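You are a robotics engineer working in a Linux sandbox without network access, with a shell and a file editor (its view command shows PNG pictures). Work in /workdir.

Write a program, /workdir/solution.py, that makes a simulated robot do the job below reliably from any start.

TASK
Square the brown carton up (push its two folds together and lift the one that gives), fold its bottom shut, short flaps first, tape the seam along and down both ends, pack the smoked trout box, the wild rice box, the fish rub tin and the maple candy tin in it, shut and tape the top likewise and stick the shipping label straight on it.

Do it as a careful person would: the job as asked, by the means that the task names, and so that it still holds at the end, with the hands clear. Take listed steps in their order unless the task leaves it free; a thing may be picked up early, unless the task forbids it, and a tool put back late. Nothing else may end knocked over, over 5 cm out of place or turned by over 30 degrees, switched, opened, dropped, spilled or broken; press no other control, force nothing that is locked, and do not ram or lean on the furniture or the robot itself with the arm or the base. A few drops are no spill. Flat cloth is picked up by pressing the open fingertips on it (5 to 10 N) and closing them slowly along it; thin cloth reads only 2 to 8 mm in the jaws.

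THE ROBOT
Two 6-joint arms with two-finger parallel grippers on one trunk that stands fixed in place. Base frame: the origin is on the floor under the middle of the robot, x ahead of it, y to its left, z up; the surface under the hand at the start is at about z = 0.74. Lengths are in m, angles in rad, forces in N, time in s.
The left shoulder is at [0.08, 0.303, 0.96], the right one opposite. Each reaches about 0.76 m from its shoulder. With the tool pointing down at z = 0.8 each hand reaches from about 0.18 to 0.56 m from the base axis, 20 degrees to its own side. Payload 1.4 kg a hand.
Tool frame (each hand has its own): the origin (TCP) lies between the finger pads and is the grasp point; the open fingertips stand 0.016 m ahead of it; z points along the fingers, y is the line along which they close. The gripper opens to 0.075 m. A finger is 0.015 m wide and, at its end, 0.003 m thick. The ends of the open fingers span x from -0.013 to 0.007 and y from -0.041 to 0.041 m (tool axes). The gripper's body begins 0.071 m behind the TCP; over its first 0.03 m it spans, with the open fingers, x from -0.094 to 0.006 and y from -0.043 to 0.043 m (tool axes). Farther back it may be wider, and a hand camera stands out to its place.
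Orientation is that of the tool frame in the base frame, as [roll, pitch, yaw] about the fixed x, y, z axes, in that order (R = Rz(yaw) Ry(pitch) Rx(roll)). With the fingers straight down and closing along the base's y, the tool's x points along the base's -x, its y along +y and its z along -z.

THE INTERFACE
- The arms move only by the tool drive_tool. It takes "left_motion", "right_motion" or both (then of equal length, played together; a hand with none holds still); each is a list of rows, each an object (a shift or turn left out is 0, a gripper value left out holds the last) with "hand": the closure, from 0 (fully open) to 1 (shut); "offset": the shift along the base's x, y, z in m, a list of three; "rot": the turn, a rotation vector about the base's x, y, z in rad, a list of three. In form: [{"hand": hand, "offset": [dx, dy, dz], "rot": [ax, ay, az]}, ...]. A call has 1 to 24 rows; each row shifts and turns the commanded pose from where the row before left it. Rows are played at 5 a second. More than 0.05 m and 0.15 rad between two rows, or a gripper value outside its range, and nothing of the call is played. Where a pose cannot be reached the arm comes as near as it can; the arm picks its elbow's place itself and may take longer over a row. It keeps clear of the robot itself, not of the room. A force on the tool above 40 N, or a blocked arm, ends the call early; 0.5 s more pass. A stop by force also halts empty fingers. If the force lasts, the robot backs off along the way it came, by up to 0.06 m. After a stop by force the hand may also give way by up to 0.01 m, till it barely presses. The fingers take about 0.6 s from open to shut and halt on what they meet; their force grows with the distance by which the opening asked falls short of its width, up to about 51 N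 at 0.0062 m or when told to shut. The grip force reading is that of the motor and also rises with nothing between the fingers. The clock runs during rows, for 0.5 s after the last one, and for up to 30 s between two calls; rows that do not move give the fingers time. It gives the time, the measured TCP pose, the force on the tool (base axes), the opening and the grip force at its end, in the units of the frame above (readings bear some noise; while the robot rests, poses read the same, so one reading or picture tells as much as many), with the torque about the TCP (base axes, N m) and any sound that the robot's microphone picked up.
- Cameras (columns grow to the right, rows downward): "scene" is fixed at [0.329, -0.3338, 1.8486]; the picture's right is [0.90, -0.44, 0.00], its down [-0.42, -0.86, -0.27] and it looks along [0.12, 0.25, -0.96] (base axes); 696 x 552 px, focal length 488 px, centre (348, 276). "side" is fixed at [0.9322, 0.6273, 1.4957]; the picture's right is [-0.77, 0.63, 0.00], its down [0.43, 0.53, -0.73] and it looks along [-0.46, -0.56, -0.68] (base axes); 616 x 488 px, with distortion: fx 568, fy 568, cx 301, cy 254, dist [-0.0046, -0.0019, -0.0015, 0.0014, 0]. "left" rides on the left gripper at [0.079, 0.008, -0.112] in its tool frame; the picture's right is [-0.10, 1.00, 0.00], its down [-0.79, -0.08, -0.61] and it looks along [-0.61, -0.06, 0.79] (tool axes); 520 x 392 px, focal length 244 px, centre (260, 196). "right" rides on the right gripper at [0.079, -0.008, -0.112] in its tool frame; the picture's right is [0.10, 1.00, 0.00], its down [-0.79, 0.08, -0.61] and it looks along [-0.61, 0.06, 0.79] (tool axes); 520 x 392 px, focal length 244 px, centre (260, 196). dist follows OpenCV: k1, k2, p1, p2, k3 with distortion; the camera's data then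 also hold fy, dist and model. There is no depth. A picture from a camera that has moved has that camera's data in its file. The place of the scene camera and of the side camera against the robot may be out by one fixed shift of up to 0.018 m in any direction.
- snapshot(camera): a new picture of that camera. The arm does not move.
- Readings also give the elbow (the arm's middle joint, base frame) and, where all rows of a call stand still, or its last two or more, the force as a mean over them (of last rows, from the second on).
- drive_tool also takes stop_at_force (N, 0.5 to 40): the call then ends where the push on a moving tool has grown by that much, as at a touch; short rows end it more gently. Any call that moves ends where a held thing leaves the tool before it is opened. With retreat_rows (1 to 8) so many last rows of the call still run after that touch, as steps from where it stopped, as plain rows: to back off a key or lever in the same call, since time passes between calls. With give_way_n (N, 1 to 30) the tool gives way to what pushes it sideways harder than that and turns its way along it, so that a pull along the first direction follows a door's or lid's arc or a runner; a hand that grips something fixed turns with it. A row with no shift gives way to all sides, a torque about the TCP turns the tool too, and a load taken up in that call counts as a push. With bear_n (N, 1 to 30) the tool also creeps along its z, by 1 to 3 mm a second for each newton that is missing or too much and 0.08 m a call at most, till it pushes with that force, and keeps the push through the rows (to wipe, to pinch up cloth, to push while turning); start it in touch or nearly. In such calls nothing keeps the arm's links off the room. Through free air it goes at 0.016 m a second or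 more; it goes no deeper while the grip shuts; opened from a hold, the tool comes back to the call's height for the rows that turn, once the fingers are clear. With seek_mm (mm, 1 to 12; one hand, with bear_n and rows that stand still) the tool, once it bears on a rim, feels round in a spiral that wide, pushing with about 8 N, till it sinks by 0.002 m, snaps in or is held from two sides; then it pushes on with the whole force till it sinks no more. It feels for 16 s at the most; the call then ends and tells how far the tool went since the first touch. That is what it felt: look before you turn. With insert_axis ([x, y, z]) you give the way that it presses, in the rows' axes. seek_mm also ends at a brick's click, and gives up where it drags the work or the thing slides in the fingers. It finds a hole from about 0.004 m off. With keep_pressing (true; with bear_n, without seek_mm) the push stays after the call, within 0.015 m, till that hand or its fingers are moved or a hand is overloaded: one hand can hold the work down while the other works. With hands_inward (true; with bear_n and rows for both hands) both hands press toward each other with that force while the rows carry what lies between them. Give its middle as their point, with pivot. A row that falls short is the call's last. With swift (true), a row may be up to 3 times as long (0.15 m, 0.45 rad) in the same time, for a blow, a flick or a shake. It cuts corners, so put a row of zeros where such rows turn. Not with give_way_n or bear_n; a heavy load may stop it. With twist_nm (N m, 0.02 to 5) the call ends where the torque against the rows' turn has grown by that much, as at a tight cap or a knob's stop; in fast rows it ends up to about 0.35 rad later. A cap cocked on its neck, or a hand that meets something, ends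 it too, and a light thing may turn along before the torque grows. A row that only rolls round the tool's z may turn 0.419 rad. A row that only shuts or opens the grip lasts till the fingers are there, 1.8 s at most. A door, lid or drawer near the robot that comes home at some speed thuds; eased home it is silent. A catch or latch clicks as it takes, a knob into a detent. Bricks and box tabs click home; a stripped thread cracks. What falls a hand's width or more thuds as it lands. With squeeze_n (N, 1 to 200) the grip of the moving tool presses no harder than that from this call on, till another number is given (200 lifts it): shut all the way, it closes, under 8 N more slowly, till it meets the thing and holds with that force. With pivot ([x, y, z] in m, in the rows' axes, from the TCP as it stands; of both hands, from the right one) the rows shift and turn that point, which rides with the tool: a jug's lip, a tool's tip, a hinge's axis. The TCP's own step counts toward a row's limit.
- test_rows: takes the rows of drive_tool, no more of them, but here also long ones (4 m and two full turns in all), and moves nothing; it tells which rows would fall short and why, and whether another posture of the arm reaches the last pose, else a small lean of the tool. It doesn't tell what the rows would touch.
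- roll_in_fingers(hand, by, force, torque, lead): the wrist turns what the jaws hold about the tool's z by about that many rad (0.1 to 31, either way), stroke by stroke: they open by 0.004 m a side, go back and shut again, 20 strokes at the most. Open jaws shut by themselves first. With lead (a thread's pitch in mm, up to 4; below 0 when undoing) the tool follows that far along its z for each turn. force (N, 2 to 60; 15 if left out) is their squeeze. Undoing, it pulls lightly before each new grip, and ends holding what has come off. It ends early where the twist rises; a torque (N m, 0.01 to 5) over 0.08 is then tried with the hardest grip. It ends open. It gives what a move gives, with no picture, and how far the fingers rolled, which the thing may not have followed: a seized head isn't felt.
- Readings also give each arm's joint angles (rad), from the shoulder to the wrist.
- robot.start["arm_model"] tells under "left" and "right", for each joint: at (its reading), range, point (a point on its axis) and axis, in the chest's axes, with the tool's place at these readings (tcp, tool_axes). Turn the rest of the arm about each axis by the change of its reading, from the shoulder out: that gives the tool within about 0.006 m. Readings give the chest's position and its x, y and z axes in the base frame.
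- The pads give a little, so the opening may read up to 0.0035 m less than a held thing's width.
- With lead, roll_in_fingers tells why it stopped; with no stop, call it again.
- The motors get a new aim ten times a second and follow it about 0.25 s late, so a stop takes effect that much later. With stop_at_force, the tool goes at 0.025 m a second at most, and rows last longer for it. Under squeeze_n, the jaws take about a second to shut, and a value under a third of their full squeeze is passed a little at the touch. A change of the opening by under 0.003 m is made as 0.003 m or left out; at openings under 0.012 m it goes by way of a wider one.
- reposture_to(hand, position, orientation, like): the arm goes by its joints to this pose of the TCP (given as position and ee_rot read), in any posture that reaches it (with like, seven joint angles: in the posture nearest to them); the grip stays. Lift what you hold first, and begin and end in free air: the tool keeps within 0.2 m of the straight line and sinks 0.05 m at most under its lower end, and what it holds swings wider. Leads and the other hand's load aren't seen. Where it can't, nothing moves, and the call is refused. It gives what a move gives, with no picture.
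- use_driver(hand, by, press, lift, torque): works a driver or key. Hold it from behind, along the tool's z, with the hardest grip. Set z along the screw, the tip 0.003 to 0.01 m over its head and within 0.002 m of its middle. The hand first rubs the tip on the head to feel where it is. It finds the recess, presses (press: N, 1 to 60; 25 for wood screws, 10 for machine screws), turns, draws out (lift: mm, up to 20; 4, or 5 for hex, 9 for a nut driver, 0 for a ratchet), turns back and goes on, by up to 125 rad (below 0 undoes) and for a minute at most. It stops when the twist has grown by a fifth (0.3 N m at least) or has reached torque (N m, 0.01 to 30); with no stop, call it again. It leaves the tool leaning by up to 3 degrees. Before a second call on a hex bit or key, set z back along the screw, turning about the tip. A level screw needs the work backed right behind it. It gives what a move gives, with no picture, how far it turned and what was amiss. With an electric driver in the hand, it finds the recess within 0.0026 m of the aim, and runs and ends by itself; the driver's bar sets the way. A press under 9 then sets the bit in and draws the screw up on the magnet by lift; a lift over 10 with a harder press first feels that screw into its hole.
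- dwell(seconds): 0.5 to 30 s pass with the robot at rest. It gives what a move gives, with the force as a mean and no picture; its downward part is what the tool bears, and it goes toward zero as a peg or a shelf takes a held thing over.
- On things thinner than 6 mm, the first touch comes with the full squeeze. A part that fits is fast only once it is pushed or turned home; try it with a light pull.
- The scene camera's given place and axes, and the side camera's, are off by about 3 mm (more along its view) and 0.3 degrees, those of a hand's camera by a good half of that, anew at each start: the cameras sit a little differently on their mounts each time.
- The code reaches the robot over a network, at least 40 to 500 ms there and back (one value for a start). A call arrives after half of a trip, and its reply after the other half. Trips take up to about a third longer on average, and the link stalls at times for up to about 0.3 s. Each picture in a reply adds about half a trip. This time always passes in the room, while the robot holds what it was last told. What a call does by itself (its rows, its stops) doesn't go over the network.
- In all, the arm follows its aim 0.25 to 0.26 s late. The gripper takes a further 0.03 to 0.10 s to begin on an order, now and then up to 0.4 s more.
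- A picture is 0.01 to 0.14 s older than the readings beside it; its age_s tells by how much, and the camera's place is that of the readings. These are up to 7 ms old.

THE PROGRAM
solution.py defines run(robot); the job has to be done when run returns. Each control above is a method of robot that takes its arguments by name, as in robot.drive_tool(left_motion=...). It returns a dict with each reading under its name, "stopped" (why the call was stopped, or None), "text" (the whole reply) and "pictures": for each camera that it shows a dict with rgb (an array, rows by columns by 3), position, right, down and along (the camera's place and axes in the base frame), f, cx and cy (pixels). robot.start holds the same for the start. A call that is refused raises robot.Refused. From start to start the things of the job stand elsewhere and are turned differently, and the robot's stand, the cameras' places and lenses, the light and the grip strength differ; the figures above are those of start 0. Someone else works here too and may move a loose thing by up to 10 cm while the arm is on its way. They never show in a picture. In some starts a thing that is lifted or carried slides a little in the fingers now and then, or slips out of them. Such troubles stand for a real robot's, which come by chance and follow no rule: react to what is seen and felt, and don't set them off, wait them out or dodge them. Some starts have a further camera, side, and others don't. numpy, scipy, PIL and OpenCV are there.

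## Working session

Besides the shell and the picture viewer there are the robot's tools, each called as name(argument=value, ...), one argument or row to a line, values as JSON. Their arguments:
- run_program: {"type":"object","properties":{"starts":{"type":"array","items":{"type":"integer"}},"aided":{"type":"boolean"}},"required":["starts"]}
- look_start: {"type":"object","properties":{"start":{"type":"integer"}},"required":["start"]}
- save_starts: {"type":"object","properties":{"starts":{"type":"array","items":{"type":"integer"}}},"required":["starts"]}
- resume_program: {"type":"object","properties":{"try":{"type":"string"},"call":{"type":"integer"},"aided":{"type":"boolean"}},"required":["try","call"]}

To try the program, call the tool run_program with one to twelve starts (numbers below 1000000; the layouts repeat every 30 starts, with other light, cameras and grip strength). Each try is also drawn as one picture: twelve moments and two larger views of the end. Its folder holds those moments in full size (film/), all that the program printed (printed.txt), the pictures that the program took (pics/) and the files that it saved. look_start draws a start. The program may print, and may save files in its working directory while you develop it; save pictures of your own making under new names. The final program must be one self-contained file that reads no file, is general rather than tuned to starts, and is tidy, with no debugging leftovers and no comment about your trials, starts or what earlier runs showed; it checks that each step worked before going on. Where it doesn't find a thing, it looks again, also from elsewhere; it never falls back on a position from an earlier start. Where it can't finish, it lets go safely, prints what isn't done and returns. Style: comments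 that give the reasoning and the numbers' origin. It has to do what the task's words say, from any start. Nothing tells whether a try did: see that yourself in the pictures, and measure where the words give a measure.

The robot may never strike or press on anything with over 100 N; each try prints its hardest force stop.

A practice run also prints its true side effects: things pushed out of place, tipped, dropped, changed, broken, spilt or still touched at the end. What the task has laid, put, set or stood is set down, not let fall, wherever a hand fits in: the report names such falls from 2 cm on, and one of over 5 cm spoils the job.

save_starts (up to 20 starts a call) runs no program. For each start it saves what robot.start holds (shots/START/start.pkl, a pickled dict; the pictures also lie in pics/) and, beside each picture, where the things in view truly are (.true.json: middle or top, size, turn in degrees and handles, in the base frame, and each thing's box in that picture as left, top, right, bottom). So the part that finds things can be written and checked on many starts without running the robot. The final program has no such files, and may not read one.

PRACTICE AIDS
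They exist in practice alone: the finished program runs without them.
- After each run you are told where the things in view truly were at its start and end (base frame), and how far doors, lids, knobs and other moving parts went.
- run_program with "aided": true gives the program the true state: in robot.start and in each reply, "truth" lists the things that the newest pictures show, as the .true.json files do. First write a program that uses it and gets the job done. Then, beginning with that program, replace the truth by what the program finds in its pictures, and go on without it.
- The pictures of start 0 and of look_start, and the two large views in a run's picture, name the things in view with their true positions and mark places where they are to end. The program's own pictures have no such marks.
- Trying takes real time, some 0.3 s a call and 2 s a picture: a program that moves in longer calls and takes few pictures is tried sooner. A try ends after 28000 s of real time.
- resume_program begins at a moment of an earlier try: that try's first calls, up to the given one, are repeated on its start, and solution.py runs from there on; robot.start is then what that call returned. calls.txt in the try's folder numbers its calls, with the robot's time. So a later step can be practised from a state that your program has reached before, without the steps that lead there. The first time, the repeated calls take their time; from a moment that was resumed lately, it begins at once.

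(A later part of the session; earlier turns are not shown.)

run_program(
  starts=[240,245,256,241,244,246,250,253,260,263,264,269],
  aided=true,
)

```text
start 240: the program ran to its end; ended at 1521 s after 769 calls; force stops 0; side effects: none; picture: runs/122_start240/film.png
truly, at the start (base frame, m): brown carton middle [0.484, 0.089, 0.742], turned -100.0 degrees; smoked trout box middle [0.32, 0.256, 0.754], turned 103.0 degrees; brown carton inside top [0.441, 0.097, 0.823], turned -100.0 degrees; wild rice box middle [0.38, 0.427, 0.758], turned 137.0 degrees; fish rub tin middle [0.491, 0.428, 0.759], turned 173.0 degrees; maple candy tin middle [0.535, 0.306, 0.759], turned -6.0 degrees; shipping label middle [0.385, -0.496, 0.815], turned -65.0 degrees; brown carton back bottom flap middle [0.366, -0.052, 0.751], turned to 0.0 degrees (shut 90.0, open 0.0); brown carton back wall middle [0.456, -0.068, 0.751], turned to 178.0 degrees (shut 90.0, open 0.0); brown carton right wall middle [0.451, -0.098, 0.745], turned to 2.0 degrees (shut 90.0, open 0.0); brown carton front bottom flap middle [0.395, 0.105, 0.742], turned to 0.0 degrees (shut 90.0, open 0.0); brown carton left bottom flap middle [0.404, 0.134, 0.748], turned to 0.0 degrees (shut 90.0, open 0.0); brown carton left wall middle [0.49, 0.119, 0.748], turned to 2.0 degrees (shut 90.0, open 0.0); brown carton back top flap middle [0.546, -0.084, 0.751], turned to 0.0 degrees (shut 90.0, open 0.0); brown carton front top flap middle [0.574, 0.073, 0.742], turned to 0.0 degrees (shut 90.0, open 0.0); brown carton left top flap middle [0.576, 0.104, 0.748], turned to 0.0 degrees (shut 90.0, open 0.0)
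truly, at the end (base frame, m): brown carton middle [0.53, -0.044, 0.792], turned -84.0 degrees; brown carton inside top [0.448, -0.053, 0.748], turned -84.0 degrees; wild rice box middle [0.439, -0.048, 0.789], turned 7.0 degrees; fish rub tin middle [0.402, 0.011, 0.767], turned 78.0 degrees; maple candy tin middle [0.482, 0.028, 0.767], turned -69.0 degrees; shipping label middle [0.415, -0.055, 0.845], turned 6.0 degrees; label feeder middle [0.409, -0.485, 0.777], turned -65.0 degrees
truly, parts that move: brown carton back bottom flap turns from 90 (shut) to 0 (open) degrees: 0 at the start, -19.6 to 90.6 on the way, 90 at the end; brown carton back wall turns from 90 (shut) to 0 (open) degrees: 178 at the start, 45 to 178 on the way, 88.2 at the end; brown carton right wall turns from 90 (shut) to 0 (open) degrees: 2 at the start, 2 to 135 on the way, 91.8 at the end; brown carton front bottom flap turns from 90 (shut) to 0 (open) degrees: 0 at the start, 0 to 90.3 on the way, 90 at the end; brown carton left bottom flap turns from 90 (shut) to 0 (open) degrees: 0 at the start, -5.6 to 128.6 on the way, 89.7 at the end; brown carton left wall turns from 90 (shut) to 0 (open) degrees: 2 at the start, 2 to 135 on the way, 91.8 at the end; brown carton back top flap turns from 90 (shut) to 0 (open) degrees: 0 at the start, -3 to 90.3 on the way, 90.3 at the end; brown carton front top flap turns from 90 (shut) to 0 (open) degrees: 0 at the start, -1.8 to 90.4 on the way, 90.2 at the end
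769 ok

start 245: the program ran to its end; ended at 1490 s after 761 calls; force stops 0; side effects: none; picture: runs/122_start245/film.png
truly, at the start (base frame, m): smoked trout box middle [0.314, 0.424, 0.754], turned 12.0 degrees; brown carton inside top [0.455, 0.157, 0.823], turned -103.0 degrees; wild rice box middle [0.476, 0.348, 0.758], turned -121.0 degrees; fish rub tin middle [0.322, 0.285, 0.759], turned -102.0 degrees; maple candy tin middle [0.31, 0.178, 0.759], turned -116.0 degrees; shipping label middle [0.365, -0.429, 0.815], turned -109.0 degrees; brown carton left bottom flap middle [0.42, 0.196, 0.748], turned to 0.0 degrees (shut 90.0, open 0.0); brown carton back bottom flap middle [0.373, 0.012, 0.751], turned to 0.0 degrees (shut 90.0, open 0.0); brown carton right bottom flap middle [0.37, -0.018, 0.745], turned to -0.0 degrees (shut 90.0, open 0.0); brown carton front bottom flap middle [0.409, 0.168, 0.742], turned to 0.0 degrees (shut 90.0, open 0.0); brown carton back wall middle [0.462, -0.009, 0.751], turned to 178.0 degrees (shut 90.0, open 0.0); brown carton right wall middle [0.455, -0.038, 0.745], turned to 2.0 degrees (shut 90.0, open 0.0); brown carton left wall middle [0.505, 0.177, 0.748], turned to 2.0 degrees (shut 90.0, open 0.0); blue tape gun middle [0.431, -0.237, 0.769], turned 3.0 degrees; brown carton right top flap middle [0.541, -0.058, 0.745], turned to -0.0 degrees (shut 90.0, open 0.0); brown carton back top flap middle [0.551, -0.029, 0.751], turned to 0.0 degrees (shut 90.0, open 0.0)
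truly, at the end (base frame, m): brown carton middle [0.526, 0.011, 0.792], turned -86.0 degrees; smoked trout box middle [0.441, 0.009, 0.757], turned 6.0 degrees; brown carton inside top [0.445, 0.006, 0.748], turned -86.0 degrees; wild rice box middle [0.437, 0.009, 0.789], turned -176.0 degrees; fish rub tin middle [0.4, 0.075, 0.767], turned 171.0 degrees; maple candy tin middle [0.483, 0.081, 0.767], turned 159.0 degrees; shipping label middle [0.409, 0.005, 0.845], turned 2.0 degrees; label feeder middle [0.389, -0.437, 0.777], turned -109.0 degrees
truly, parts that move: brown carton left bottom flap turns from 90 (shut) to 0 (open) degrees: 0 at the start, -6.5 to 127.3 on the way, 89.7 at the end; brown carton back bottom flap turns from 90 (shut) to 0 (open) degrees: 0 at the start, -19.9 to 90.6 on the way, 90 at the end; brown carton right bottom flap turns from 90 (shut) to 0 (open) degrees: -0 at the start, -0 to 154.1 on the way, 90 at the end; brown carton front bottom flap turns from 90 (shut) to 0 (open) degrees: 0 at the start, -1.5 to 90.3 on the way, 90 at the end; brown carton back wall turns from 90 (shut) to 0 (open) degrees: 178 at the start, 45 to 178 on the way, 88.2 at the end; brown carton right wall turns from 90 (shut) to 0 (open) degrees: 2 at the start, 2 to 135 on the way, 91.8 at the end; brown carton left wall turns from 90 (shut) to 0 (open) degrees: 2 at the start, 2 to 135 on the way, 91.8 at the end; brown carton right top flap turns from 90 (shut) to 0 (open) degrees: -0 at the start, -0.9 to 155 on the way, 94.2 at the end
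761 ok

start 256: the program ran to its end; ended at 1631 s after 752 calls; force stops 0; side effects: none; picture: runs/122_start256/film.png
truly, at the start (base frame, m): brown carton middle [0.38, 0.1, 0.742], turned -90.0 degrees; smoked trout box middle [0.27, 0.33, 0.754], turned -87.0 degrees; brown carton inside top [0.335, 0.1, 0.823], turned -90.0 degrees; wild rice box middle [0.368, 0.288, 0.758], turned 86.0 degrees; fish rub tin middle [0.447, 0.401, 0.759], turned 83.0 degrees; maple candy tin middle [0.357, 0.432, 0.759], turned 81.0 degrees; shipping label middle [0.385, -0.43, 0.815], turned -90.0 degrees; brown carton back bottom flap middle [0.289, -0.06, 0.751], turned to 0.0 degrees (shut 90.0, open 0.0); brown carton back wall middle [0.38, -0.06, 0.751], turned to 178.0 degrees (shut 90.0, open 0.0); brown carton front bottom flap middle [0.289, 0.1, 0.742], turned to 0.0 degrees (shut 90.0, open 0.0); brown carton left bottom flap middle [0.293, 0.13, 0.748], turned to 0.0 degrees (shut 90.0, open 0.0); brown carton left wall middle [0.38, 0.13, 0.748], turned to 2.0 degrees (shut 90.0, open 0.0); brown carton back top flap middle [0.471, -0.06, 0.751], turned to 0.0 degrees (shut 90.0, open 0.0); brown carton right top flap middle [0.467, -0.09, 0.745], turned to -0.0 degrees (shut 90.0, open 0.0); brown carton front top flap middle [0.471, 0.1, 0.742], turned to 0.0 degrees (shut 90.0, open 0.0); brown carton left top flap middle [0.467, 0.13, 0.748], turned to 0.0 degrees (shut 90.0, open 0.0)
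truly, at the end (base frame, m): brown carton middle [0.525, -0.018, 0.792], turned -85.0 degrees; smoked trout box middle [0.432, -0.025, 0.757], turned -175.0 degrees; brown carton inside top [0.443, -0.025, 0.748], turned -85.0 degrees; wild rice box middle [0.437, -0.02, 0.789], turned 6.0 degrees; fish rub tin middle [0.398, 0.045, 0.767], turned -6.0 degrees; maple candy tin middle [0.48, 0.052, 0.767], turned -2.0 degrees; shipping label middle [0.408, -0.028, 0.845], turned 3.0 degrees; label feeder middle [0.411, -0.43, 0.777], turned -90.0 degrees
truly, parts that move: brown carton back bottom flap turns from 90 (shut) to 0 (open) degrees: 0 at the start, -19.3 to 90.6 on the way, 90 at the end; brown carton back wall turns from 90 (shut) to 0 (open) degrees: 178 at the start, 45 to 178 on the way, 88.2 at the end; brown carton front bottom flap turns from 90 (shut) to 0 (open) degrees: 0 at the start, 0 to 90.3 on the way, 90 at the end; brown carton left bottom flap turns from 90 (shut) to 0 (open) degrees: 0 at the start, -4.8 to 130.4 on the way, 89.7 at the end; brown carton left wall turns from 90 (shut) to 0 (open) degrees: 2 at the start, 2 to 135 on the way, 91.8 at the end; brown carton back top flap turns from 90 (shut) to 0 (open) degrees: 0 at the start, -2.2 to 90.3 on the way, 90.3 at the end; brown carton right top flap turns from 90 (shut) to 0 (open) degrees: -0 at the start, -0.8 to 154.9 on the way, 94.2 at the end; brown carton front top flap turns from 90 (shut) to 0 (open) degrees: 0 at the start, -3 to 90.4 on the way, 90.2 at the end
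752 ok

start 241: the program ran to its end; ended at 1171 s after 637 calls; force stops 0; side effects: none; picture: runs/122_start241/film.png
truly, at the start (base frame, m): brown carton middle [0.499, -0.006, 0.742], turned -125.0 degrees; smoked trout box middle [0.35, 0.322, 0.754], turned -91.0 degrees; brown carton inside top [0.462, 0.02, 0.823], turned -125.0 degrees; wild rice box middle [0.447, 0.196, 0.758], turned 177.0 degrees; fish rub tin middle [0.564, 0.247, 0.759], turned -124.0 degrees; maple candy tin middle [0.447, 0.302, 0.759], turned -160.0 degrees; shipping label middle [0.434, -0.541, 0.815], turned -64.0 degrees; brown carton back bottom flap middle [0.333, -0.084, 0.751], turned to 0.0 degrees (shut 90.0, open 0.0); brown carton back wall middle [0.407, -0.137, 0.751], turned to 178.0 degrees (shut 90.0, open 0.0); brown carton back top flap middle [0.482, -0.189, 0.751], turned to 0.0 degrees (shut 90.0, open 0.0); brown carton front bottom flap middle [0.424, 0.047, 0.742], turned to 0.0 degrees (shut 90.0, open 0.0); brown carton left bottom flap middle [0.445, 0.069, 0.748], turned to 0.0 degrees (shut 90.0, open 0.0); brown carton left wall middle [0.516, 0.019, 0.748], turned to 2.0 degrees (shut 90.0, open 0.0); brown carton front top flap middle [0.574, -0.058, 0.742], turned to 0.0 degrees (shut 90.0, open 0.0); brown carton left top flap middle [0.588, -0.031, 0.748], turned to 0.0 degrees (shut 90.0, open 0.0); blue tape gun middle [0.52, -0.345, 0.769], turned -10.0 degrees
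truly, at the end (base frame, m): brown carton middle [0.531, -0.107, 0.792], turned -87.0 degrees; smoked trout box middle [0.441, -0.109, 0.757], turned -178.0 degrees; brown carton inside top [0.449, -0.111, 0.748], turned -87.0 degrees; wild rice box middle [0.44, -0.106, 0.789], turned -177.0 degrees; fish rub tin middle [0.408, -0.046, 0.767], turned 148.0 degrees; maple candy tin middle [0.484, -0.04, 0.767], turned 114.0 degrees; shipping label middle [0.416, -0.108, 0.845], turned 2.0 degrees; label feeder middle [0.458, -0.53, 0.777], turned -64.0 degrees
truly, parts that move: brown carton back bottom flap turns from 90 (shut) to 0 (open) degrees: 0 at the start, -19.1 to 90.7 on the way, 90 at the end; brown carton back wall turns from 90 (shut) to 0 (open) degrees: 178 at the start, 45 to 178 on the way, 88.2 at the end; brown carton back top flap turns from 90 (shut) to 0 (open) degrees: 0 at the start, -2 to 90.3 on the way, 90.3 at the end; brown carton front bottom flap turns from 90 (shut) to 0 (open) degrees: 0 at the start, -1.1 to 90.3 on the way, 90 at the end; brown carton left bottom flap turns from 90 (shut) to 0 (open) degrees: 0 at the start, -5.9 to 130.3 on the way, 89.7 at the end; brown carton left wall turns from 90 (shut) to 0 (open) degrees: 2 at the start, 2 to 135 on the way, 91.8 at the end; brown carton front top flap turns from 90 (shut) to 0 (open) degrees: 0 at the start, -1.9 to 90.4 on the way, 90.2 at the end; brown carton left top flap turns from 90 (shut) to 0 (open) degrees: 0 at the start, -4.8 to 126.2 on the way, 90 at the end
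637 ok

start 244: the program ran to its end; ended at 1146 s after 642 calls; force stops 0; side effects: none; picture: runs/122_start244/film.png
truly, at the start (base frame, m): brown carton middle [0.456, 0.113, 0.742], turned -69.0 degrees; smoked trout box middle [0.378, 0.35, 0.754], turned -134.0 degrees; brown carton inside top [0.414, 0.097, 0.823], turned -69.0 degrees; wild rice box middle [0.607, 0.438, 0.758], turned 165.0 degrees; fish rub tin middle [0.671, 0.315, 0.759], turned 22.0 degrees; maple candy tin middle [0.566, 0.336, 0.759], turned 69.0 degrees; shipping label middle [0.581, -0.513, 0.815], turned -94.0 degrees; brown carton left bottom flap middle [0.363, 0.109, 0.748], turned to 0.0 degrees (shut 90.0, open 0.0); brown carton left wall middle [0.445, 0.141, 0.748], turned to 2.0 degrees (shut 90.0, open 0.0); brown carton back bottom flap middle [0.429, -0.069, 0.751], turned to 0.0 degrees (shut 90.0, open 0.0); brown carton front bottom flap middle [0.371, 0.08, 0.742], turned to 0.0 degrees (shut 90.0, open 0.0); brown carton left top flap middle [0.526, 0.173, 0.748], turned to 0.0 degrees (shut 90.0, open 0.0); brown carton front top flap middle [0.541, 0.146, 0.742], turned to 0.0 degrees (shut 90.0, open 0.0); brown carton back wall middle [0.514, -0.036, 0.751], turned to 178.0 degrees (shut 90.0, open 0.0); brown carton back top flap middle [0.599, -0.003, 0.751], turned to 0.0 degrees (shut 90.0, open 0.0); blue tape gun middle [0.515, -0.299, 0.769], turned 8.0 degrees
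truly, at the end (base frame, m): brown carton middle [0.527, -0.048, 0.792], turned -84.0 degrees; smoked trout box middle [0.438, -0.055, 0.757], turned -175.0 degrees; brown carton inside top [0.445, -0.056, 0.748], turned -84.0 degrees; wild rice box middle [0.439, -0.052, 0.789], turned -174.0 degrees; fish rub tin middle [0.398, 0.01, 0.767], turned -63.0 degrees; maple candy tin middle [0.474, 0.016, 0.767], turned -13.0 degrees; shipping label middle [0.406, -0.066, 0.845], turned 4.0 degrees
truly, parts that move: brown carton left bottom flap turns from 90 (shut) to 0 (open) degrees: 0 at the start, -5.4 to 133 on the way, 89.7 at the end; brown carton left wall turns from 90 (shut) to 0 (open) degrees: 2 at the start, 2 to 135 on the way, 91.8 at the end; brown carton back bottom flap turns from 90 (shut) to 0 (open) degrees: 0 at the start, -18.2 to 90.6 on the way, 90 at the end; brown carton front bottom flap turns from 90 (shut) to 0 (open) degrees: 0 at the start, -1.5 to 90.4 on the way, 90 at the end; brown carton left top flap turns from 90 (shut) to 0 (open) degrees: 0 at the start, -5.4 to 123.4 on the way, 90 at the end; brown carton front top flap turns from 90 (shut) to 0 (open) degrees: 0 at the start, -0.4 to 90.4 on the way, 90.2 at the end; brown carton back wall turns from 90 (shut) to 0 (open) degrees: 178 at the start, 45 to 178 on the way, 88.2 at the end; brown carton back top flap turns from 90 (shut) to 0 (open) degrees: 0 at the start, -1.5 to 90.3 on the way, 90.3 at the end
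642 ok

start 246: the program ran to its end; ended at 1194 s after 606 calls; force stops 0; side effects: none; picture: runs/122_start246/film.png
truly, at the start (base frame, m): brown carton middle [0.468, 0.098, 0.742], turned -81.0 degrees; smoked trout box middle [0.306, 0.443, 0.754], turned -101.0 degrees; brown carton inside top [0.424, 0.09, 0.823], turned -81.0 degrees; wild rice box middle [0.491, 0.323, 0.758], turned 97.0 degrees; fish rub tin middle [0.423, 0.432, 0.759], turned 29.0 degrees; maple candy tin middle [0.53, 0.439, 0.759], turned -96.0 degrees; shipping label middle [0.374, -0.471, 0.815], turned -88.0 degrees; brown carton back bottom flap middle [0.404, -0.075, 0.751], turned to 0.0 degrees (shut 90.0, open 0.0); brown carton front bottom flap middle [0.378, 0.083, 0.742], turned to 0.0 degrees (shut 90.0, open 0.0); brown carton left bottom flap middle [0.377, 0.113, 0.748], turned to 0.0 degrees (shut 90.0, open 0.0); brown carton back wall middle [0.494, -0.06, 0.751], turned to 178.0 degrees (shut 90.0, open 0.0); brown carton left wall middle [0.463, 0.127, 0.748], turned to 2.0 degrees (shut 90.0, open 0.0); blue tape gun middle [0.432, -0.274, 0.769], turned 22.0 degrees; brown carton back top flap middle [0.584, -0.045, 0.751], turned to 0.0 degrees (shut 90.0, open 0.0); brown carton front top flap middle [0.558, 0.112, 0.742], turned to 0.0 degrees (shut 90.0, open 0.0); brown carton left top flap middle [0.55, 0.141, 0.748], turned to 0.0 degrees (shut 90.0, open 0.0)
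truly, at the end (base frame, m): brown carton middle [0.525, -0.014, 0.792], turned -84.0 degrees; smoked trout box middle [0.433, -0.02, 0.757], turned -175.0 degrees; brown carton inside top [0.443, -0.022, 0.748], turned -84.0 degrees; wild rice box middle [0.438, -0.018, 0.789], turned 5.0 degrees; fish rub tin middle [0.397, 0.048, 0.767], turned -55.0 degrees; maple candy tin middle [0.474, 0.05, 0.767], turned -179.0 degrees; shipping label middle [0.406, -0.024, 0.845], turned 4.0 degrees; label feeder middle [0.4, -0.47, 0.777], turned -88.0 degrees
truly, parts that move: brown carton back bottom flap turns from 90 (shut) to 0 (open) degrees: 0 at the start, -18.3 to 90.7 on the way, 90 at the end; brown carton front bottom flap turns from 90 (shut) to 0 (open) degrees: 0 at the start, -1.3 to 90.3 on the way, 90 at the end; brown carton left bottom flap turns from 90 (shut) to 0 (open) degrees: 0 at the start, -5.9 to 128.7 on the way, 89.7 at the end; brown carton back wall turns from 90 (shut) to 0 (open) degrees: 178 at the start, 45 to 178 on the way, 88.2 at the end; brown carton left wall turns from 90 (shut) to 0 (open) degrees: 2 at the start, 2 to 135 on the way, 91.8 at the end; brown carton back top flap turns from 90 (shut) to 0 (open) degrees: 0 at the start, -2.3 to 90.3 on the way, 90.3 at the end; brown carton front top flap turns from 90 (shut) to 0 (open) degrees: 0 at the start, -1.2 to 90.4 on the way, 90.2 at the end; brown carton left top flap turns from 90 (shut) to 0 (open) degrees: 0 at the start, -6 to 128.5 on the way, 90 at the end
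606 ok

start 250: the program ran to its end; ended at 1308 s after 612 calls; force stops 0; side effects: none; picture: runs/122_start250/film.png
truly, at the start (base frame, m): brown carton middle [0.398, 0.083, 0.742], turned -86.0 degrees; smoked trout box middle [0.382, 0.376, 0.754], turned 40.0 degrees; brown carton inside top [0.354, 0.08, 0.823], turned -86.0 degrees; wild rice box middle [0.443, 0.26, 0.758], turned -160.0 degrees; fish rub tin middle [0.597, 0.423, 0.759], turned 168.0 degrees; maple candy tin middle [0.632, 0.305, 0.759], turned 35.0 degrees; shipping label middle [0.397, -0.43, 0.815], turned -128.0 degrees; brown carton back bottom flap middle [0.317, -0.082, 0.751], turned to 0.0 degrees (shut 90.0, open 0.0); brown carton right bottom flap middle [0.323, -0.112, 0.745], turned to -0.0 degrees (shut 90.0, open 0.0); brown carton front bottom flap middle [0.307, 0.077, 0.742], turned to 0.0 degrees (shut 90.0, open 0.0); brown carton back wall middle [0.409, -0.076, 0.751], turned to 178.0 degrees (shut 90.0, open 0.0); brown carton left bottom flap middle [0.309, 0.107, 0.748], turned to 0.0 degrees (shut 90.0, open 0.0); brown carton right wall middle [0.411, -0.107, 0.745], turned to 2.0 degrees (shut 90.0, open 0.0); brown carton left wall middle [0.396, 0.113, 0.748], turned to 2.0 degrees (shut 90.0, open 0.0); brown carton back top flap middle [0.5, -0.071, 0.751], turned to 0.0 degrees (shut 90.0, open 0.0); brown carton right top flap middle [0.498, -0.101, 0.745], turned to -0.0 degrees (shut 90.0, open 0.0)
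truly, at the end (base frame, m): brown carton middle [0.527, 0.015, 0.792], turned -86.0 degrees; smoked trout box middle [0.438, 0.011, 0.757], turned 5.0 degrees; brown carton inside top [0.445, 0.009, 0.748], turned -86.0 degrees; wild rice box middle [0.438, 0.013, 0.789], turned -176.0 degrees; fish rub tin middle [0.399, 0.077, 0.767], turned 81.0 degrees; maple candy tin middle [0.478, 0.084, 0.767], turned -50.0 degrees; shipping label middle [0.41, 0.005, 0.845], turned 2.0 degrees; label feeder middle [0.417, -0.445, 0.777], turned -128.0 degrees
truly, parts that move: brown carton back bottom flap turns from 90 (shut) to 0 (open) degrees: 0 at the start, -19.1 to 90.6 on the way, 90 at the end; brown carton right bottom flap turns from 90 (shut) to 0 (open) degrees: -0 at the start, -0 to 155.3 on the way, 90.9 at the end; brown carton front bottom flap turns from 90 (shut) to 0 (open) degrees: 0 at the start, -0.1 to 90.3 on the way, 90 at the end; brown carton back wall turns from 90 (shut) to 0 (open) degrees: 178 at the start, 45 to 178 on the way, 88.2 at the end; brown carton left bottom flap turns from 90 (shut) to 0 (open) degrees: 0 at the start, -5.5 to 128 on the way, 89.7 at the end; brown carton right wall turns from 90 (shut) to 0 (open) degrees: 2 at the start, 2 to 135 on the way, 91.8 at the end; brown carton left wall turns from 90 (shut) to 0 (open) degrees: 2 at the start, 2 to 135 on the way, 91.8 at the end; brown carton back top flap turns from 90 (shut) to 0 (open) degrees: 0 at the start, -3.5 to 90.3 on the way, 90.3 at the end
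612 ok

start 253: the program ran to its end; ended at 1204 s after 611 calls; force stops 0; side effects: none; picture: runs/122_start253/film.png
truly, at the start (base frame, m): brown carton middle [0.312, 0.102, 0.742], turned -63.0 degrees; smoked trout box middle [0.251, 0.348, 0.754], turned -104.0 degrees; brown carton inside top [0.272, 0.082, 0.823], turned -63.0 degrees; wild rice box middle [0.362, 0.378, 0.758], turned -118.0 degrees; fish rub tin middle [0.48, 0.46, 0.759], turned -114.0 degrees; maple candy tin middle [0.535, 0.276, 0.759], turned -4.0 degrees; shipping label middle [0.329, -0.447, 0.815], turned -62.0 degrees; brown carton back bottom flap middle [0.303, -0.082, 0.751], turned to 0.0 degrees (shut 90.0, open 0.0); brown carton back wall middle [0.385, -0.041, 0.751], turned to 178.0 degrees (shut 90.0, open 0.0); brown carton front bottom flap middle [0.231, 0.061, 0.742], turned to 0.0 degrees (shut 90.0, open 0.0); brown carton left bottom flap middle [0.221, 0.089, 0.748], turned to 0.0 degrees (shut 90.0, open 0.0); brown carton left wall middle [0.299, 0.129, 0.748], turned to 2.0 degrees (shut 90.0, open 0.0); brown carton back top flap middle [0.466, 0.001, 0.751], turned to 0.0 degrees (shut 90.0, open 0.0); brown carton right top flap middle [0.476, -0.028, 0.745], turned to -0.0 degrees (shut 90.0, open 0.0); brown carton left top flap middle [0.377, 0.168, 0.748], turned to 0.0 degrees (shut 90.0, open 0.0); brown carton front top flap middle [0.394, 0.143, 0.742], turned to 0.0 degrees (shut 90.0, open 0.0)
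truly, at the end (base frame, m): brown carton middle [0.528, -0.001, 0.792], turned -86.0 degrees; smoked trout box middle [0.44, -0.004, 0.757], turned -175.0 degrees; brown carton inside top [0.446, -0.007, 0.748], turned -86.0 degrees; wild rice box middle [0.441, -0.001, 0.789], turned -176.0 degrees; fish rub tin middle [0.401, 0.064, 0.767], turned 162.0 degrees; maple candy tin middle [0.483, 0.07, 0.767], turned -88.0 degrees; shipping label middle [0.411, -0.009, 0.845], turned 5.0 degrees; label feeder middle [0.351, -0.435, 0.777], turned -62.0 degrees
truly, parts that move: brown carton back bottom flap turns from 90 (shut) to 0 (open) degrees: 0 at the start, -18.5 to 90.8 on the way, 90 at the end; brown carton back wall turns from 90 (shut) to 0 (open) degrees: 178 at the start, 45 to 178 on the way, 88.3 at the end; brown carton front bottom flap turns from 90 (shut) to 0 (open) degrees: 0 at the start, -1.5 to 90.4 on the way, 90 at the end; brown carton left bottom flap turns from 90 (shut) to 0 (open) degrees: 0 at the start, -6.3 to 138 on the way, 89.7 at the end; brown carton left wall turns from 90 (shut) to 0 (open) degrees: 2 at the start, 2 to 135 on the way, 91.7 at the end; brown carton back top flap turns from 90 (shut) to 0 (open) degrees: 0 at the start, -2.8 to 90.3 on the way, 90.3 at the end; brown carton right top flap turns from 90 (shut) to 0 (open) degrees: -0 at the start, -0.5 to 152.5 on the way, 92.6 at the end; brown carton left top flap turns from 90 (shut) to 0 (open) degrees: 0 at the start, -5 to 124.8 on the way, 90 at the end
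611 ok

start 260: the program ran to its end; ended at 1233 s after 621 calls; force stops 0; side effects: none; picture: runs/122_start260/film.png
truly, at the start (base frame, m): brown carton middle [0.41, 0.003, 0.742], turned -60.0 degrees; smoked trout box middle [0.336, 0.243, 0.754], turned -115.0 degrees; brown carton inside top [0.371, -0.019, 0.823], turned -60.0 degrees; wild rice box middle [0.387, 0.387, 0.758], turned -2.0 degrees; fish rub tin middle [0.524, 0.396, 0.759], turned 111.0 degrees; maple candy tin middle [0.441, 0.264, 0.759], turned 138.0 degrees; shipping label middle [0.352, -0.522, 0.815], turned -109.0 degrees; brown carton left bottom flap middle [0.319, -0.015, 0.748], turned to 0.0 degrees (shut 90.0, open 0.0); brown carton front bottom flap middle [0.33, -0.043, 0.742], turned to 0.0 degrees (shut 90.0, open 0.0); brown carton left wall middle [0.395, 0.029, 0.748], turned to 2.0 degrees (shut 90.0, open 0.0); brown carton left top flap middle [0.47, 0.073, 0.748], turned to 0.0 degrees (shut 90.0, open 0.0); brown carton front top flap middle [0.489, 0.048, 0.742], turned to 0.0 degrees (shut 90.0, open 0.0); brown carton back bottom flap middle [0.41, -0.181, 0.751], turned to 0.0 degrees (shut 90.0, open 0.0); brown carton back wall middle [0.489, -0.136, 0.751], turned to 178.0 degrees (shut 90.0, open 0.0); brown carton back top flap middle [0.569, -0.09, 0.751], turned to 0.0 degrees (shut 90.0, open 0.0)
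truly, at the end (base frame, m): brown carton middle [0.526, -0.102, 0.792], turned -87.0 degrees; brown carton inside top [0.445, -0.107, 0.748], turned -87.0 degrees; wild rice box middle [0.441, -0.1, 0.789], turned 3.0 degrees; fish rub tin middle [0.402, -0.033, 0.767], turned 25.0 degrees; maple candy tin middle [0.484, -0.033, 0.767], turned 51.0 degrees; shipping label middle [0.411, -0.122, 0.845], turned 3.0 degrees; label feeder middle [0.377, -0.53, 0.777], turned -109.0 degrees
truly, parts that move: brown carton left bottom flap turns from 90 (shut) to 0 (open) degrees: 0 at the start, -4.7 to 126.3 on the way, 89.7 at the end; brown carton front bottom flap turns from 90 (shut) to 0 (open) degrees: 0 at the start, -0.2 to 90.3 on the way, 90 at the end; brown carton left wall turns from 90 (shut) to 0 (open) degrees: 2 at the start, 2 to 135 on the way, 91.7 at the end; brown carton left top flap turns from 90 (shut) to 0 (open) degrees: 0 at the start, -3.9 to 122.6 on the way, 90 at the end; brown carton front top flap turns from 90 (shut) to 0 (open) degrees: 0 at the start, -2 to 90.4 on the way, 90.2 at the end; brown carton back bottom flap turns from 90 (shut) to 0 (open) degrees: 0 at the start, -19.4 to 90.6 on the way, 90 at the end; brown carton back wall turns from 90 (shut) to 0 (open) degrees: 178 at the start, 45 to 178 on the way, 88.3 at the end; brown carton back top flap turns from 90 (shut) to 0 (open) degrees: 0 at the start, -1.2 to 90.3 on the way, 90.3 at the end
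621 ok

start 263: the program ran to its end; ended at 1311 s after 627 calls; force stops 0; side effects: none; picture: runs/122_start263/film.png
truly, at the start (base frame, m): brown carton middle [0.488, 0.127, 0.742], turned -82.0 degrees; smoked trout box middle [0.529, 0.463, 0.754], turned 90.0 degrees; brown carton inside top [0.444, 0.121, 0.823], turned -82.0 degrees; wild rice box middle [0.359, 0.31, 0.758], turned -111.0 degrees; fish rub tin middle [0.364, 0.444, 0.759], turned 51.0 degrees; maple candy tin middle [0.599, 0.327, 0.759], turned -26.0 degrees; shipping label middle [0.354, -0.459, 0.815], turned -85.0 degrees; brown carton back bottom flap middle [0.42, -0.044, 0.751], turned to 0.0 degrees (shut 90.0, open 0.0); brown carton right bottom flap middle [0.428, -0.073, 0.745], turned to -0.0 degrees (shut 90.0, open 0.0); brown carton left bottom flap middle [0.397, 0.145, 0.748], turned to 0.0 degrees (shut 90.0, open 0.0); brown carton front bottom flap middle [0.398, 0.114, 0.742], turned to 0.0 degrees (shut 90.0, open 0.0); brown carton left wall middle [0.484, 0.157, 0.748], turned to 2.0 degrees (shut 90.0, open 0.0); brown carton back wall middle [0.511, -0.031, 0.751], turned to 178.0 degrees (shut 90.0, open 0.0); brown carton right wall middle [0.515, -0.061, 0.745], turned to 2.0 degrees (shut 90.0, open 0.0); brown carton left top flap middle [0.57, 0.169, 0.748], turned to 0.0 degrees (shut 90.0, open 0.0); blue tape gun middle [0.422, -0.255, 0.769], turned -23.0 degrees
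truly, at the end (base frame, m): brown carton middle [0.526, -0.02, 0.792], turned -87.0 degrees; smoked trout box middle [0.435, -0.02, 0.757], turned 4.0 degrees; brown carton inside top [0.444, -0.024, 0.748], turned -87.0 degrees; wild rice box middle [0.434, -0.02, 0.789], turned -177.0 degrees; maple candy tin middle [0.479, 0.056, 0.767], turned -84.0 degrees; shipping label middle [0.402, -0.018, 0.845], turned 4.0 degrees; label feeder middle [0.38, -0.457, 0.777], turned -85.0 degrees
truly, parts that move: brown carton back bottom flap turns from 90 (shut) to 0 (open) degrees: 0 at the start, -19.2 to 90.7 on the way, 90 at the end; brown carton right bottom flap turns from 90 (shut) to 0 (open) degrees: -0 at the start, -0 to 155.1 on the way, 90.5 at the end; brown carton left bottom flap turns from 90 (shut) to 0 (open) degrees: 0 at the start, -5.8 to 130.2 on the way, 89.7 at the end; brown carton front bottom flap turns from 90 (shut) to 0 (open) degrees: 0 at the start, -1.5 to 90.4 on the way, 90 at the end; brown carton left wall turns from 90 (shut) to 0 (open) degrees: 2 at the start, 2 to 135 on the way, 91.8 at the end; brown carton back wall turns from 90 (shut) to 0 (open) degrees: 178 at the start, 45 to 178 on the way, 88.2 at the end; brown carton right wall turns from 90 (shut) to 0 (open) degrees: 2 at the start, 2 to 135 on the way, 91.8 at the end; brown carton left top flap turns from 90 (shut) to 0 (open) degrees: 0 at the start, -5.1 to 126.1 on the way, 90 at the end
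627 ok

start 264: the program ran to its end; ended at 1277 s after 629 calls; force stops 0; side effects: none; picture: runs/122_start264/film.png
truly, at the start (base frame, m): brown carton middle [0.363, 0.12, 0.742], turned -88.0 degrees; smoked trout box middle [0.348, 0.335, 0.754], turned -68.0 degrees; brown carton inside top [0.318, 0.119, 0.823], turned -88.0 degrees; wild rice box middle [0.565, 0.333, 0.758], turned -127.0 degrees; fish rub tin middle [0.623, 0.178, 0.759], turned -59.0 degrees; maple candy tin middle [0.525, 0.216, 0.759], turned 88.0 degrees; shipping label middle [0.364, -0.497, 0.815], turned -57.0 degrees; brown carton back bottom flap middle [0.276, -0.042, 0.751], turned to 0.0 degrees (shut 90.0, open 0.0); brown carton back wall middle [0.367, -0.04, 0.751], turned to 178.0 degrees (shut 90.0, open 0.0); brown carton front bottom flap middle [0.271, 0.117, 0.742], turned to 0.0 degrees (shut 90.0, open 0.0); brown carton left bottom flap middle [0.274, 0.148, 0.748], turned to 0.0 degrees (shut 90.0, open 0.0); brown carton back top flap middle [0.458, -0.037, 0.751], turned to 0.0 degrees (shut 90.0, open 0.0); brown carton left wall middle [0.362, 0.15, 0.748], turned to 2.0 degrees (shut 90.0, open 0.0); brown carton left top flap middle [0.449, 0.152, 0.748], turned to 0.0 degrees (shut 90.0, open 0.0); brown carton front top flap middle [0.454, 0.122, 0.742], turned to 0.0 degrees (shut 90.0, open 0.0); blue tape gun middle [0.442, -0.299, 0.769], turned 6.0 degrees
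truly, at the end (base frame, m): brown carton middle [0.528, -0.055, 0.792], turned -86.0 degrees; smoked trout box middle [0.434, -0.062, 0.757], turned -176.0 degrees; brown carton inside top [0.447, -0.061, 0.748], turned -86.0 degrees; wild rice box middle [0.437, -0.06, 0.789], turned -175.0 degrees; fish rub tin middle [0.404, 0.0, 0.767], turned -144.0 degrees; maple candy tin middle [0.477, 0.009, 0.767], turned 4.0 degrees; shipping label middle [0.409, -0.06, 0.845], turned 4.0 degrees; label feeder middle [0.385, -0.483, 0.777], turned -57.0 degrees
truly, parts that move: brown carton back bottom flap turns from 90 (shut) to 0 (open) degrees: 0 at the start, -19.7 to 90.7 on the way, 90 at the end; brown carton back wall turns from 90 (shut) to 0 (open) degrees: 178 at the start, 45 to 178 on the way, 88.3 at the end; brown carton front bottom flap turns from 90 (shut) to 0 (open) degrees: 0 at the start, -1.3 to 90.4 on the way, 90 at the end; brown carton left bottom flap turns from 90 (shut) to 0 (open) degrees: 0 at the start, -6.1 to 132.8 on the way, 89.7 at the end; brown carton back top flap turns from 90 (shut) to 0 (open) degrees: 0 at the start, -1.9 to 90.3 on the way, 90.3 at the end; brown carton left wall turns from 90 (shut) to 0 (open) degrees: 2 at the start, 2 to 135 on the way, 91.7 at the end; brown carton left top flap turns from 90 (shut) to 0 (open) degrees: 0 at the start, -6 to 129.1 on the way, 90 at the end; brown carton front top flap turns from 90 (shut) to 0 (open) degrees: 0 at the start, -0.7 to 90.4 on the way, 90.2 at the end
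629 ok

start 269: the program ran to its end; ended at 1278 s after 614 calls; force stops 0; side effects: none; picture: runs/122_start269/film.png
truly, at the start (base frame, m): smoked trout box middle [0.404, 0.457, 0.754], turned 76.0 degrees; brown carton inside top [0.485, 0.15, 0.823], turned -90.0 degrees; wild rice box middle [0.522, 0.451, 0.758], turned -52.0 degrees; fish rub tin middle [0.429, 0.322, 0.759], turned -78.0 degrees; maple candy tin middle [0.651, 0.448, 0.759], turned -158.0 degrees; shipping label middle [0.535, -0.38, 0.815], turned -90.0 degrees; brown carton back bottom flap middle [0.439, -0.01, 0.751], turned to 0.0 degrees (shut 90.0, open 0.0); brown carton right bottom flap middle [0.443, -0.04, 0.745], turned to -0.0 degrees (shut 90.0, open 0.0); brown carton front bottom flap middle [0.439, 0.15, 0.742], turned to 0.0 degrees (shut 90.0, open 0.0); brown carton left bottom flap middle [0.443, 0.18, 0.748], turned to 0.0 degrees (shut 90.0, open 0.0); brown carton back wall middle [0.53, -0.01, 0.751], turned to 178.0 degrees (shut 90.0, open 0.0); brown carton right wall middle [0.53, -0.04, 0.745], turned to 2.0 degrees (shut 90.0, open 0.0); brown carton left wall middle [0.53, 0.18, 0.748], turned to 2.0 degrees (shut 90.0, open 0.0); blue tape gun middle [0.529, -0.22, 0.769], turned 0.0 degrees; brown carton back top flap middle [0.621, -0.01, 0.751], turned to 0.0 degrees (shut 90.0, open 0.0); brown carton front top flap middle [0.621, 0.15, 0.742], turned to 0.0 degrees (shut 90.0, open 0.0)
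truly, at the end (base frame, m): brown carton middle [0.524, 0.026, 0.792], turned -85.0 degrees; smoked trout box middle [0.435, 0.022, 0.757], turned 4.0 degrees; brown carton inside top [0.443, 0.019, 0.748], turned -85.0 degrees; wild rice box middle [0.431, 0.024, 0.789], turned -176.0 degrees; maple candy tin middle [0.479, 0.096, 0.767], turned 118.0 degrees; shipping label middle [0.408, 0.015, 0.845], turned 4.0 degrees
truly, parts that move: brown carton back bottom flap turns from 90 (shut) to 0 (open) degrees: 0 at the start, -17.9 to 90.6 on the way, 90 at the end; brown carton right bottom flap turns from 90 (shut) to 0 (open) degrees: -0 at the start, -0 to 156.6 on the way, 91 at the end; brown carton front bottom flap turns from 90 (shut) to 0 (open) degrees: 0 at the start, -1.2 to 90.3 on the way, 90 at the end; brown carton left bottom flap turns from 90 (shut) to 0 (open) degrees: 0 at the start, -6.5 to 129 on the way, 89.7 at the end; brown carton back wall turns from 90 (shut) to 0 (open) degrees: 178 at the start, 45 to 178 on the way, 88.3 at the end; brown carton right wall turns from 90 (shut) to 0 (open) degrees: 2 at the start, 2 to 135 on the way, 91.7 at the end; brown carton left wall turns from 90 (shut) to 0 (open) degrees: 2 at the start, 2 to 135 on the way, 91.7 at the end; brown carton back top flap turns from 90 (shut) to 0 (open) degrees: 0 at the start, -3 to 90.3 on the way, 90.3 at the end
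614 ok
```

```bash
cd /workdir; for s in 240 260 263 269; do grep -n "put_inside" runs/122_start$s/log.txt | grep '|' | tail -1 | cut -c1-260; done; for s in 240 245 256; do echo == $s; grep -A4 -B1 "beside" runs/122_start$s/log.txt | grep "fit_carton\|beside [lr]" | sed 's/= fit_carton//; s/ T c/ T/; s/ t[0-9-]* w.*//' | paste - - - | sed 's/  */ /g; s/beside//' | cut -c1-230; done
```

```text
522:521 1012s put_inside:2276 L[0,2,-7 r1 w66.0]  | 394,16,758 y1 t0 | 393,18,790 y1 t0 | 361,80,767 y72 t0 | 442,89,767 y-74 t0 
426:411 809s put_inside:2276 L[-4,1,-5 r1 w65.8] c 396,18,792 h1.3 t90 w92 | - | 393,23,790 y1 t0 | 357,91,767 y22 t0 | 439,88,767 y49 t0 
433:420 859s put_inside:2275 L[-1,0,1 r0 w65.7]  | 390,21,759 y2 t4 | 389,21,791 y-179 t4 | 359,90,767 y-33 t0 | 435,92,767 y-86 t0 
412:400 820s put_inside:2275 L[-1,3,-1 r1 w65.8]  | 393,18,758 y2 t0 | 389,20,790 y-178 t0 | 357,86,767 y-166 t0 | 440,90,767 y116 t0 
== 240
139 (439,120 h-1.0 (82.2) 0.965) T 	139  right least 0.50	144 (442,98 h-1.8 (88.6) 0.228) T 
145 (439,120 h-1.0 (82.2) 0.964) T 	145  right least 0.50	150 (441,96 h-1.6 (89.8) 0.233) T 
171 (416,25 h0.8 (2.66 -5.47 -0.312 -1.72 -7.5) 0.877) T 	171  right least 0.55	176 (419,22 h-0.8 (0 0 0 0 -5) 0.354) T 
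202 (450,-101 h3.7 (5.31 -6.66 101 95.6 1.5) 0.779) T 452,-104,871 h3.6	202  right least 0.25	207 (448,-107 h3.1 (0 -4 95 95 1.75) 0.821) T 452,-104,871 h3.6
225 (447,-104 h1.4 (5 54.8 98.9 96.7 2) 0.751) T 446,-108,871 h1.8	225  right least 0.25	230 (445,-110 h2.0 (0 54 95 95 1.25) 0.871) T 447,-108,871 h1.5
247 (445,-105 h-0.8 (54.8 55.4 97.5 95 2.5) 0.508) T 446,-108,871 h-1.3	247  right least 0.25	252 (442,-110 h-1.2 (54 54 95 95 1.75) 0.841) T 446,-108,871 h-1.3
257 (445,-106 h-0.1 () 0.699) T B[90 95 90 90] T[0 - -1 2]	257  right least 0.30	262 (444,-110 h-1.2 () 0.82) T B[90 95 90 90] T[0 - -1 2]
334 (447,-107 h-1.0 () 0.963) T 	334  right least 0.30	339 (445,-110 h-1.6 () 0.843) T 
348 (447,-107 h-1.0 () 0.963) T 	348  right least 0.30	353 (445,-110 h-1.4 () 0.826) T 
372 (415,-46 h7.0 (0.781 -3.12 -1.56 0.781 -2.5) 0.954) T 	372  right least 0.55	377 (414,-53 h7.0 (0 0 0 0 -3.25) 0.489) T 
393 (402,20 h1.1 (0.781 -3.28 -0.938 -0.469 -2.25) 0.951) T 	393  right least 0.55	398 (398,14 h3.8 (2.34 0 0 0 -4.25) 0.353) T 
419 (402,20 h1.1 (0.781 -3.28 -0.938 -0.469 -2.25) 0.843) T 	419  right least 0.55	424 (403,14 h0.9 (2.19 0 0.469 0 -1.5) 0.367) T 
445 (402,20 h1.1 (0.781 -3.28 -0.938 -0.469 -2.25) 0.838) T 	445  right least 0.55	450 (402,14 h1.1 (2.19 0 0.312 0 -1.25) 0.354) T 
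471 (402,20 h1.1 (0.781 -3.28 -0.938 -0.469 -2.25) 0.838) T 	471  right least 0.55	476 (402,15 h1.5 (2.5 0 0.312 0 -2.5) 0.381) T 
499 (398,20 h0.2 (0.156 -2.81 -1.56 -0.781 -2) 0.795) T 	499  right least 0.55	504 (402,13 h-1.5 (1.25 0.156 0.312 0 -0.75) 0.417) T 
525 (400,19 h1.1 (0 -4.53 -1.72 -0.781 -2.25) 0.754) T 	525  right least 0.55	530 (399,12 h1.5 (1.56 0 0.156 0 -2.75) 0.383) T 
557 (450,-102 h6.9 (5.78 -4 95 95 -2.25) 0.715) T T[87 96 -1 5]	557  right least 0.25	562 (448,-107 h6.3 (2.97 -4 95 95 -2.25) 0.754) T T[87 96 -1 5]
580 (452,-102 h6.1 (5 52.4 95 95 -1.25) 0.694) T 451,-104,792 h6.2	580  right least 0.25	585 (448,-108 h6.3 (3.91 54 95 95 -3.25) 0.778) T 451,-104,792 h6.2
604 (451,-103 h5.8 (55.4 52.3 94.8 95 -2) 0.476) T 451,-106,792 h5.6	604  right least 0.25	609 (448,-109 h5.6 (54.6 54 95 95 -2.25) 0.838) T 451,-106,792 h5.6
614 (450,-102 h5.6 () 0.687) T 451,-106,792 h5.6	614  right least 0.30	619 (449,-109 h5.6 () 0.825) T 451,-106,792 h5.6
689 (451,-105 h5.4 () 0.948) T 	689  right least 0.30	694 (449,-110 h5.2 () 0.827) T 
703 (451,-105 h5.4 () 0.948) T 	703  left least 0.30	708 (451,-104 h5.4 () 0.51) T 
739 (451,-105 h5.2 () 0.728) T 	739  right least 0.30	744 (448,-111 h4.6 () 0.67) T 
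== 245
158 (429,128 h-1.2 (82.6) 0.965) T 	158  right least 0.50	163 (432,108 h-1.8 (91.2) 0.343) T 
164 (429,127 h-1.2 (83) 0.969) T 	164  right least 0.50	169 (433,107 h-1.9 (89.4) 0.319) T 
189 (416,34 h0.0 (3.44 -5.94 -2.97 10.2 -8.5) 0.793) T 	189  right least 0.55	194 (418,30 h-0.4 (0 0 0 0 -7.5) 0.478) T 
222 (450,-102 h6.5 (6.09 -7.44 99.7 96.6 0) 0.78) T 454,-103,871 h5.9	222  right least 0.25	227 (452,-107 h5.4 (0 -4 95 95 -0.25) 0.82) T 454,-103,871 h5.9
245 (445,-105 h2.4 (2.97 52.4 98 97.8 2.5) 0.759) T 446,-106,871 h2.8	245  right least 0.25	250 (444,-110 h2.6 (0 54 95 95 0.75) 0.82) T 446,-106,871 h2.8
268 (442,-106 h0.9 (52.8 51.2 95.8 95 2.25) 0.559) T 444,-108,871 h1.3	268  right least 0.25	273 (440,-111 h0.9 (54 54 95 95 1) 0.816) T 444,-108,871 h1.3
278 (441,-106 h2.4 () 0.614) T B[90 94 90 90] T[0 - -0 2]	278  right least 0.30	283 (441,-110 h0.9 () 0.855) T B[90 94 90 90] T[0 - -0 2]
353 (443,-108 h1.4 () 0.959) T 	353  right least 0.30	358 (442,-111 h0.3 () 0.86) T 
367 (443,-108 h1.4 () 0.96) T 	367  right least 0.30	372 (442,-111 h0.3 () 0.854) T 
391 (410,-50 h5.5 (1.25 -2.5 -1.25 0.469 -2.5) 0.938) T 	391  right least 0.55	396 (410,-55 h5.1 (0 0 0 0 -3.25) 0.866) T 
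412 (400,20 h1.9 (1.56 -2.81 -0.469 0 -2.5) 0.941) T 	412  right least 0.55	417 (399,18 h3.0 (2.03 0.156 0.469 0 -2.75) 0.39) T 
438 (400,20 h1.9 (1.56 -2.81 -0.469 0 -2.5) 0.813) T 	438  right least 0.55	443 (400,17 h2.6 (2.03 0 0.469 0 -2.5) 0.384) T 
463 (400,20 h1.9 (1.56 -2.81 -0.469 0 -2.5) 0.813) T 	463  right least 0.55	468 (402,18 h1.9 (2.03 0.156 0.156 0 -2) 0.391) T 
490 (400,20 h1.9 (-3.75 0.156 -0.312 -0.312 -2.5) 0.766) T 	490  right least 0.55	495 (397,19 h1.9 (2.19 0.156 0.469 0 -2) 0.399) T 
515 (400,20 h2.8 (-2.34 -2.19 -0.781 -0.625 -2.5) 0.718) T 	515  right least 0.55	520 (400,16 h1.9 (1.56 0 0.469 0 -1.5) 0.395) T 
550 (450,-103 h7.1 (5.16 -5.09 95 95 -2.75) 0.715) T T[92 94 -1 4]	550  right least 0.25	555 (452,-109 h6.3 (7.81 -4 95 95 -4) 0.732) T T[92 94 -1 5]
575 (450,-106 h3.9 (5.78 52.1 95 95 -1.5) 0.726) T T[94 94 51 5]	575  right least 0.25	580 (449,-113 h4.6 (3.91 54 95 95 -3.5) 0.769) T T[95 94 51 2]
598 (449,-105 h3.1 (54.5 51.7 95 95 -2.5) 0.556) T T[89 94 51 51]	598  right least 0.25	603 (447,-111 h3.1 (54.6 54 95 95 -2.25) 0.845) T 450,-108,792 h3.6
606 (447,-105 h3.7 () 0.631) T T[90 94 90 90]	606  right least 0.30	611 (447,-113 h2.8 () 0.815) T T[90 94 90 90]
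683 (448,-107 h3.1 () 0.946) T 	683  right least 0.30	688 (447,-112 h2.8 () 0.805) T 
697 (448,-107 h3.1 () 0.946) T 	697  left least 0.30	702 (448,-108 h3.1 () 0.463) T 
733 (448,-107 h3.1 () 0.715) T 	733  right least 0.30	738 (447,-112 h2.8 () 0.65) T 
== 256
125 (411,129 h1.9 (81.1) 0.969) T 	125  right least 0.50	130 (412,111 h2.2 (87.5) 0.142) T 
131 (411,132 h1.9 (80) 0.97) T 	131  right least 0.50	136 (414,110 h1.1 (86.4) 0.147) T 
158 (419,26 h0.6 (3.28 -4.69 1.88 0 -8.25) 0.9) T 	158  right least 0.55	163 (427,28 h-3.2 (0 0 0 0 -5) 0.334) T 
191 (456,-103 h5.4 (2.03 -40.4 95 93.9 -0.5) 0.772) T 456,-106,871 h5.9	191  right least 0.25	196 (452,-106 h5.9 (0 -4 95 95 -2) 0.576) T 456,-106,871 h5.9
217 (447,-105 h2.2 (2.34 57.4 94.8 94.1 2.25) 0.857) T 450,-108,871 h2.3	217  right least 0.25	222 (446,-110 h2.8 (0 54 95 95 0) 0.634) T 450,-108,871 h2.3
240 (444,-104 h-1.2 (57.1 57.3 94.7 95.2 2.5) 0.709) T 446,-106,871 h-1.3	240  right least 0.25	245 (445,-107 h-3.6 (54 54 95 95 3.25) 0.651) T 446,-106,871 h-1.3
250 (444,-104 h-0.4 () 0.793) T B[90 95 90 90]	250  right least 0.30	255 (443,-106 h-0.8 () 0.628) T B[90 95 90 90]
329 (445,-106 h-0.8 () 0.95) T 	329  right least 0.30	334 (444,-107 h-1.9 () 0.638) T 
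343 (445,-106 h-0.8 () 0.95) T 	343  right least 0.30	348 (444,-108 h-1.9 () 0.633) T 
367 (410,-49 h7.4 (0.781 -1.41 0.469 -0.938 -2.5) 0.954) T 	367  right least 0.55	372 (410,-53 h3.6 (-2.81 0 0 0 -1.5) 0.681) T 
388 (400,20 h1.1 (2.03 -1.25 -0.781 1.72 -1.5) 0.957) T 	388  right least 0.55	393 (402,17 h0.0 (2.5 0 0.156 0 -0.5) 0.519) T 
414 (400,20 h1.1 (2.03 -1.25 -0.781 1.56 -1.5) 0.871) T 	414  right least 0.55	419 (400,19 h1.3 (2.34 0 0.156 0 -1.75) 0.505) T 
439 (400,20 h1.1 (2.03 -1.25 -0.781 1.72 -1.5) 0.85) T 	439  right least 0.55	444 (399,19 h1.1 (2.19 0 0.469 0 -1.75) 0.526) T 
459 (400,20 h1.1 (2.03 -1.25 -0.781 1.72 -1.5) 0.85) T 	459  right least 0.55	464 (400,18 h1.1 (2.34 0 0.781 0 -1.5) 0.515) T 
484 (396,20 h0.8 (1.56 -1.25 -1.09 1.41 -1.75) 0.816) T 	484  right least 0.55	489 (406,18 h-4.9 (1.88 0 0.312 0 3.5) 0.547) T 
509 (396,20 h0.8 (1.25 -2.34 -1.09 1.41 -1.5) 0.777) T 	509  right least 0.55	514 (396,19 h0.8 (1.25 0 0.156 0 -1.5) 0.542) T 
542 (449,-103 h6.5 (1.56 -1.66 95 95 -2.75) 0.78) T T[92 94 -1 2]	542  right least 0.25	547 (447,-108 h6.1 (2.66 -4 95 95 -5.5) 0.566) T T[93 94 -1 2]
567 (447,-105 h5.6 (2.34 53.8 95 95 -2.5) 0.752) T T[93 94 52 2]	567  right least 0.25	572 (446,-109 h5.6 (0 54 95 95 -4.5) 0.68) T T[94 94 52 2]
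590 (446,-104 h4.1 (57.3 53.1 95 95 -1) 0.64) T T[89 94 52 51]	590  right least 0.25	595 (444,-110 h4.2 (54 54 95 95 -5) 0.718) T 448,-108,792 h4.4
600 (446,-104 h3.7 () 0.781) T T[90 94 90 90]	600  right least 0.30	605 (444,-108 h3.7 () 0.731) T T[90 94 90 90]
674 (446,-105 h3.7 () 0.941) T 	674  right least 0.30	679 (444,-108 h3.9 () 0.747) T 
688 (446,-105 h3.7 () 0.941) T 	688  left least 0.30	693 (449,-109 h4.1 () 0.472) T 
725 (446,-105 h3.7 () 0.726) T 	725  right least 0.30	730 (444,-107 h3.7 () 0.594) T 
```

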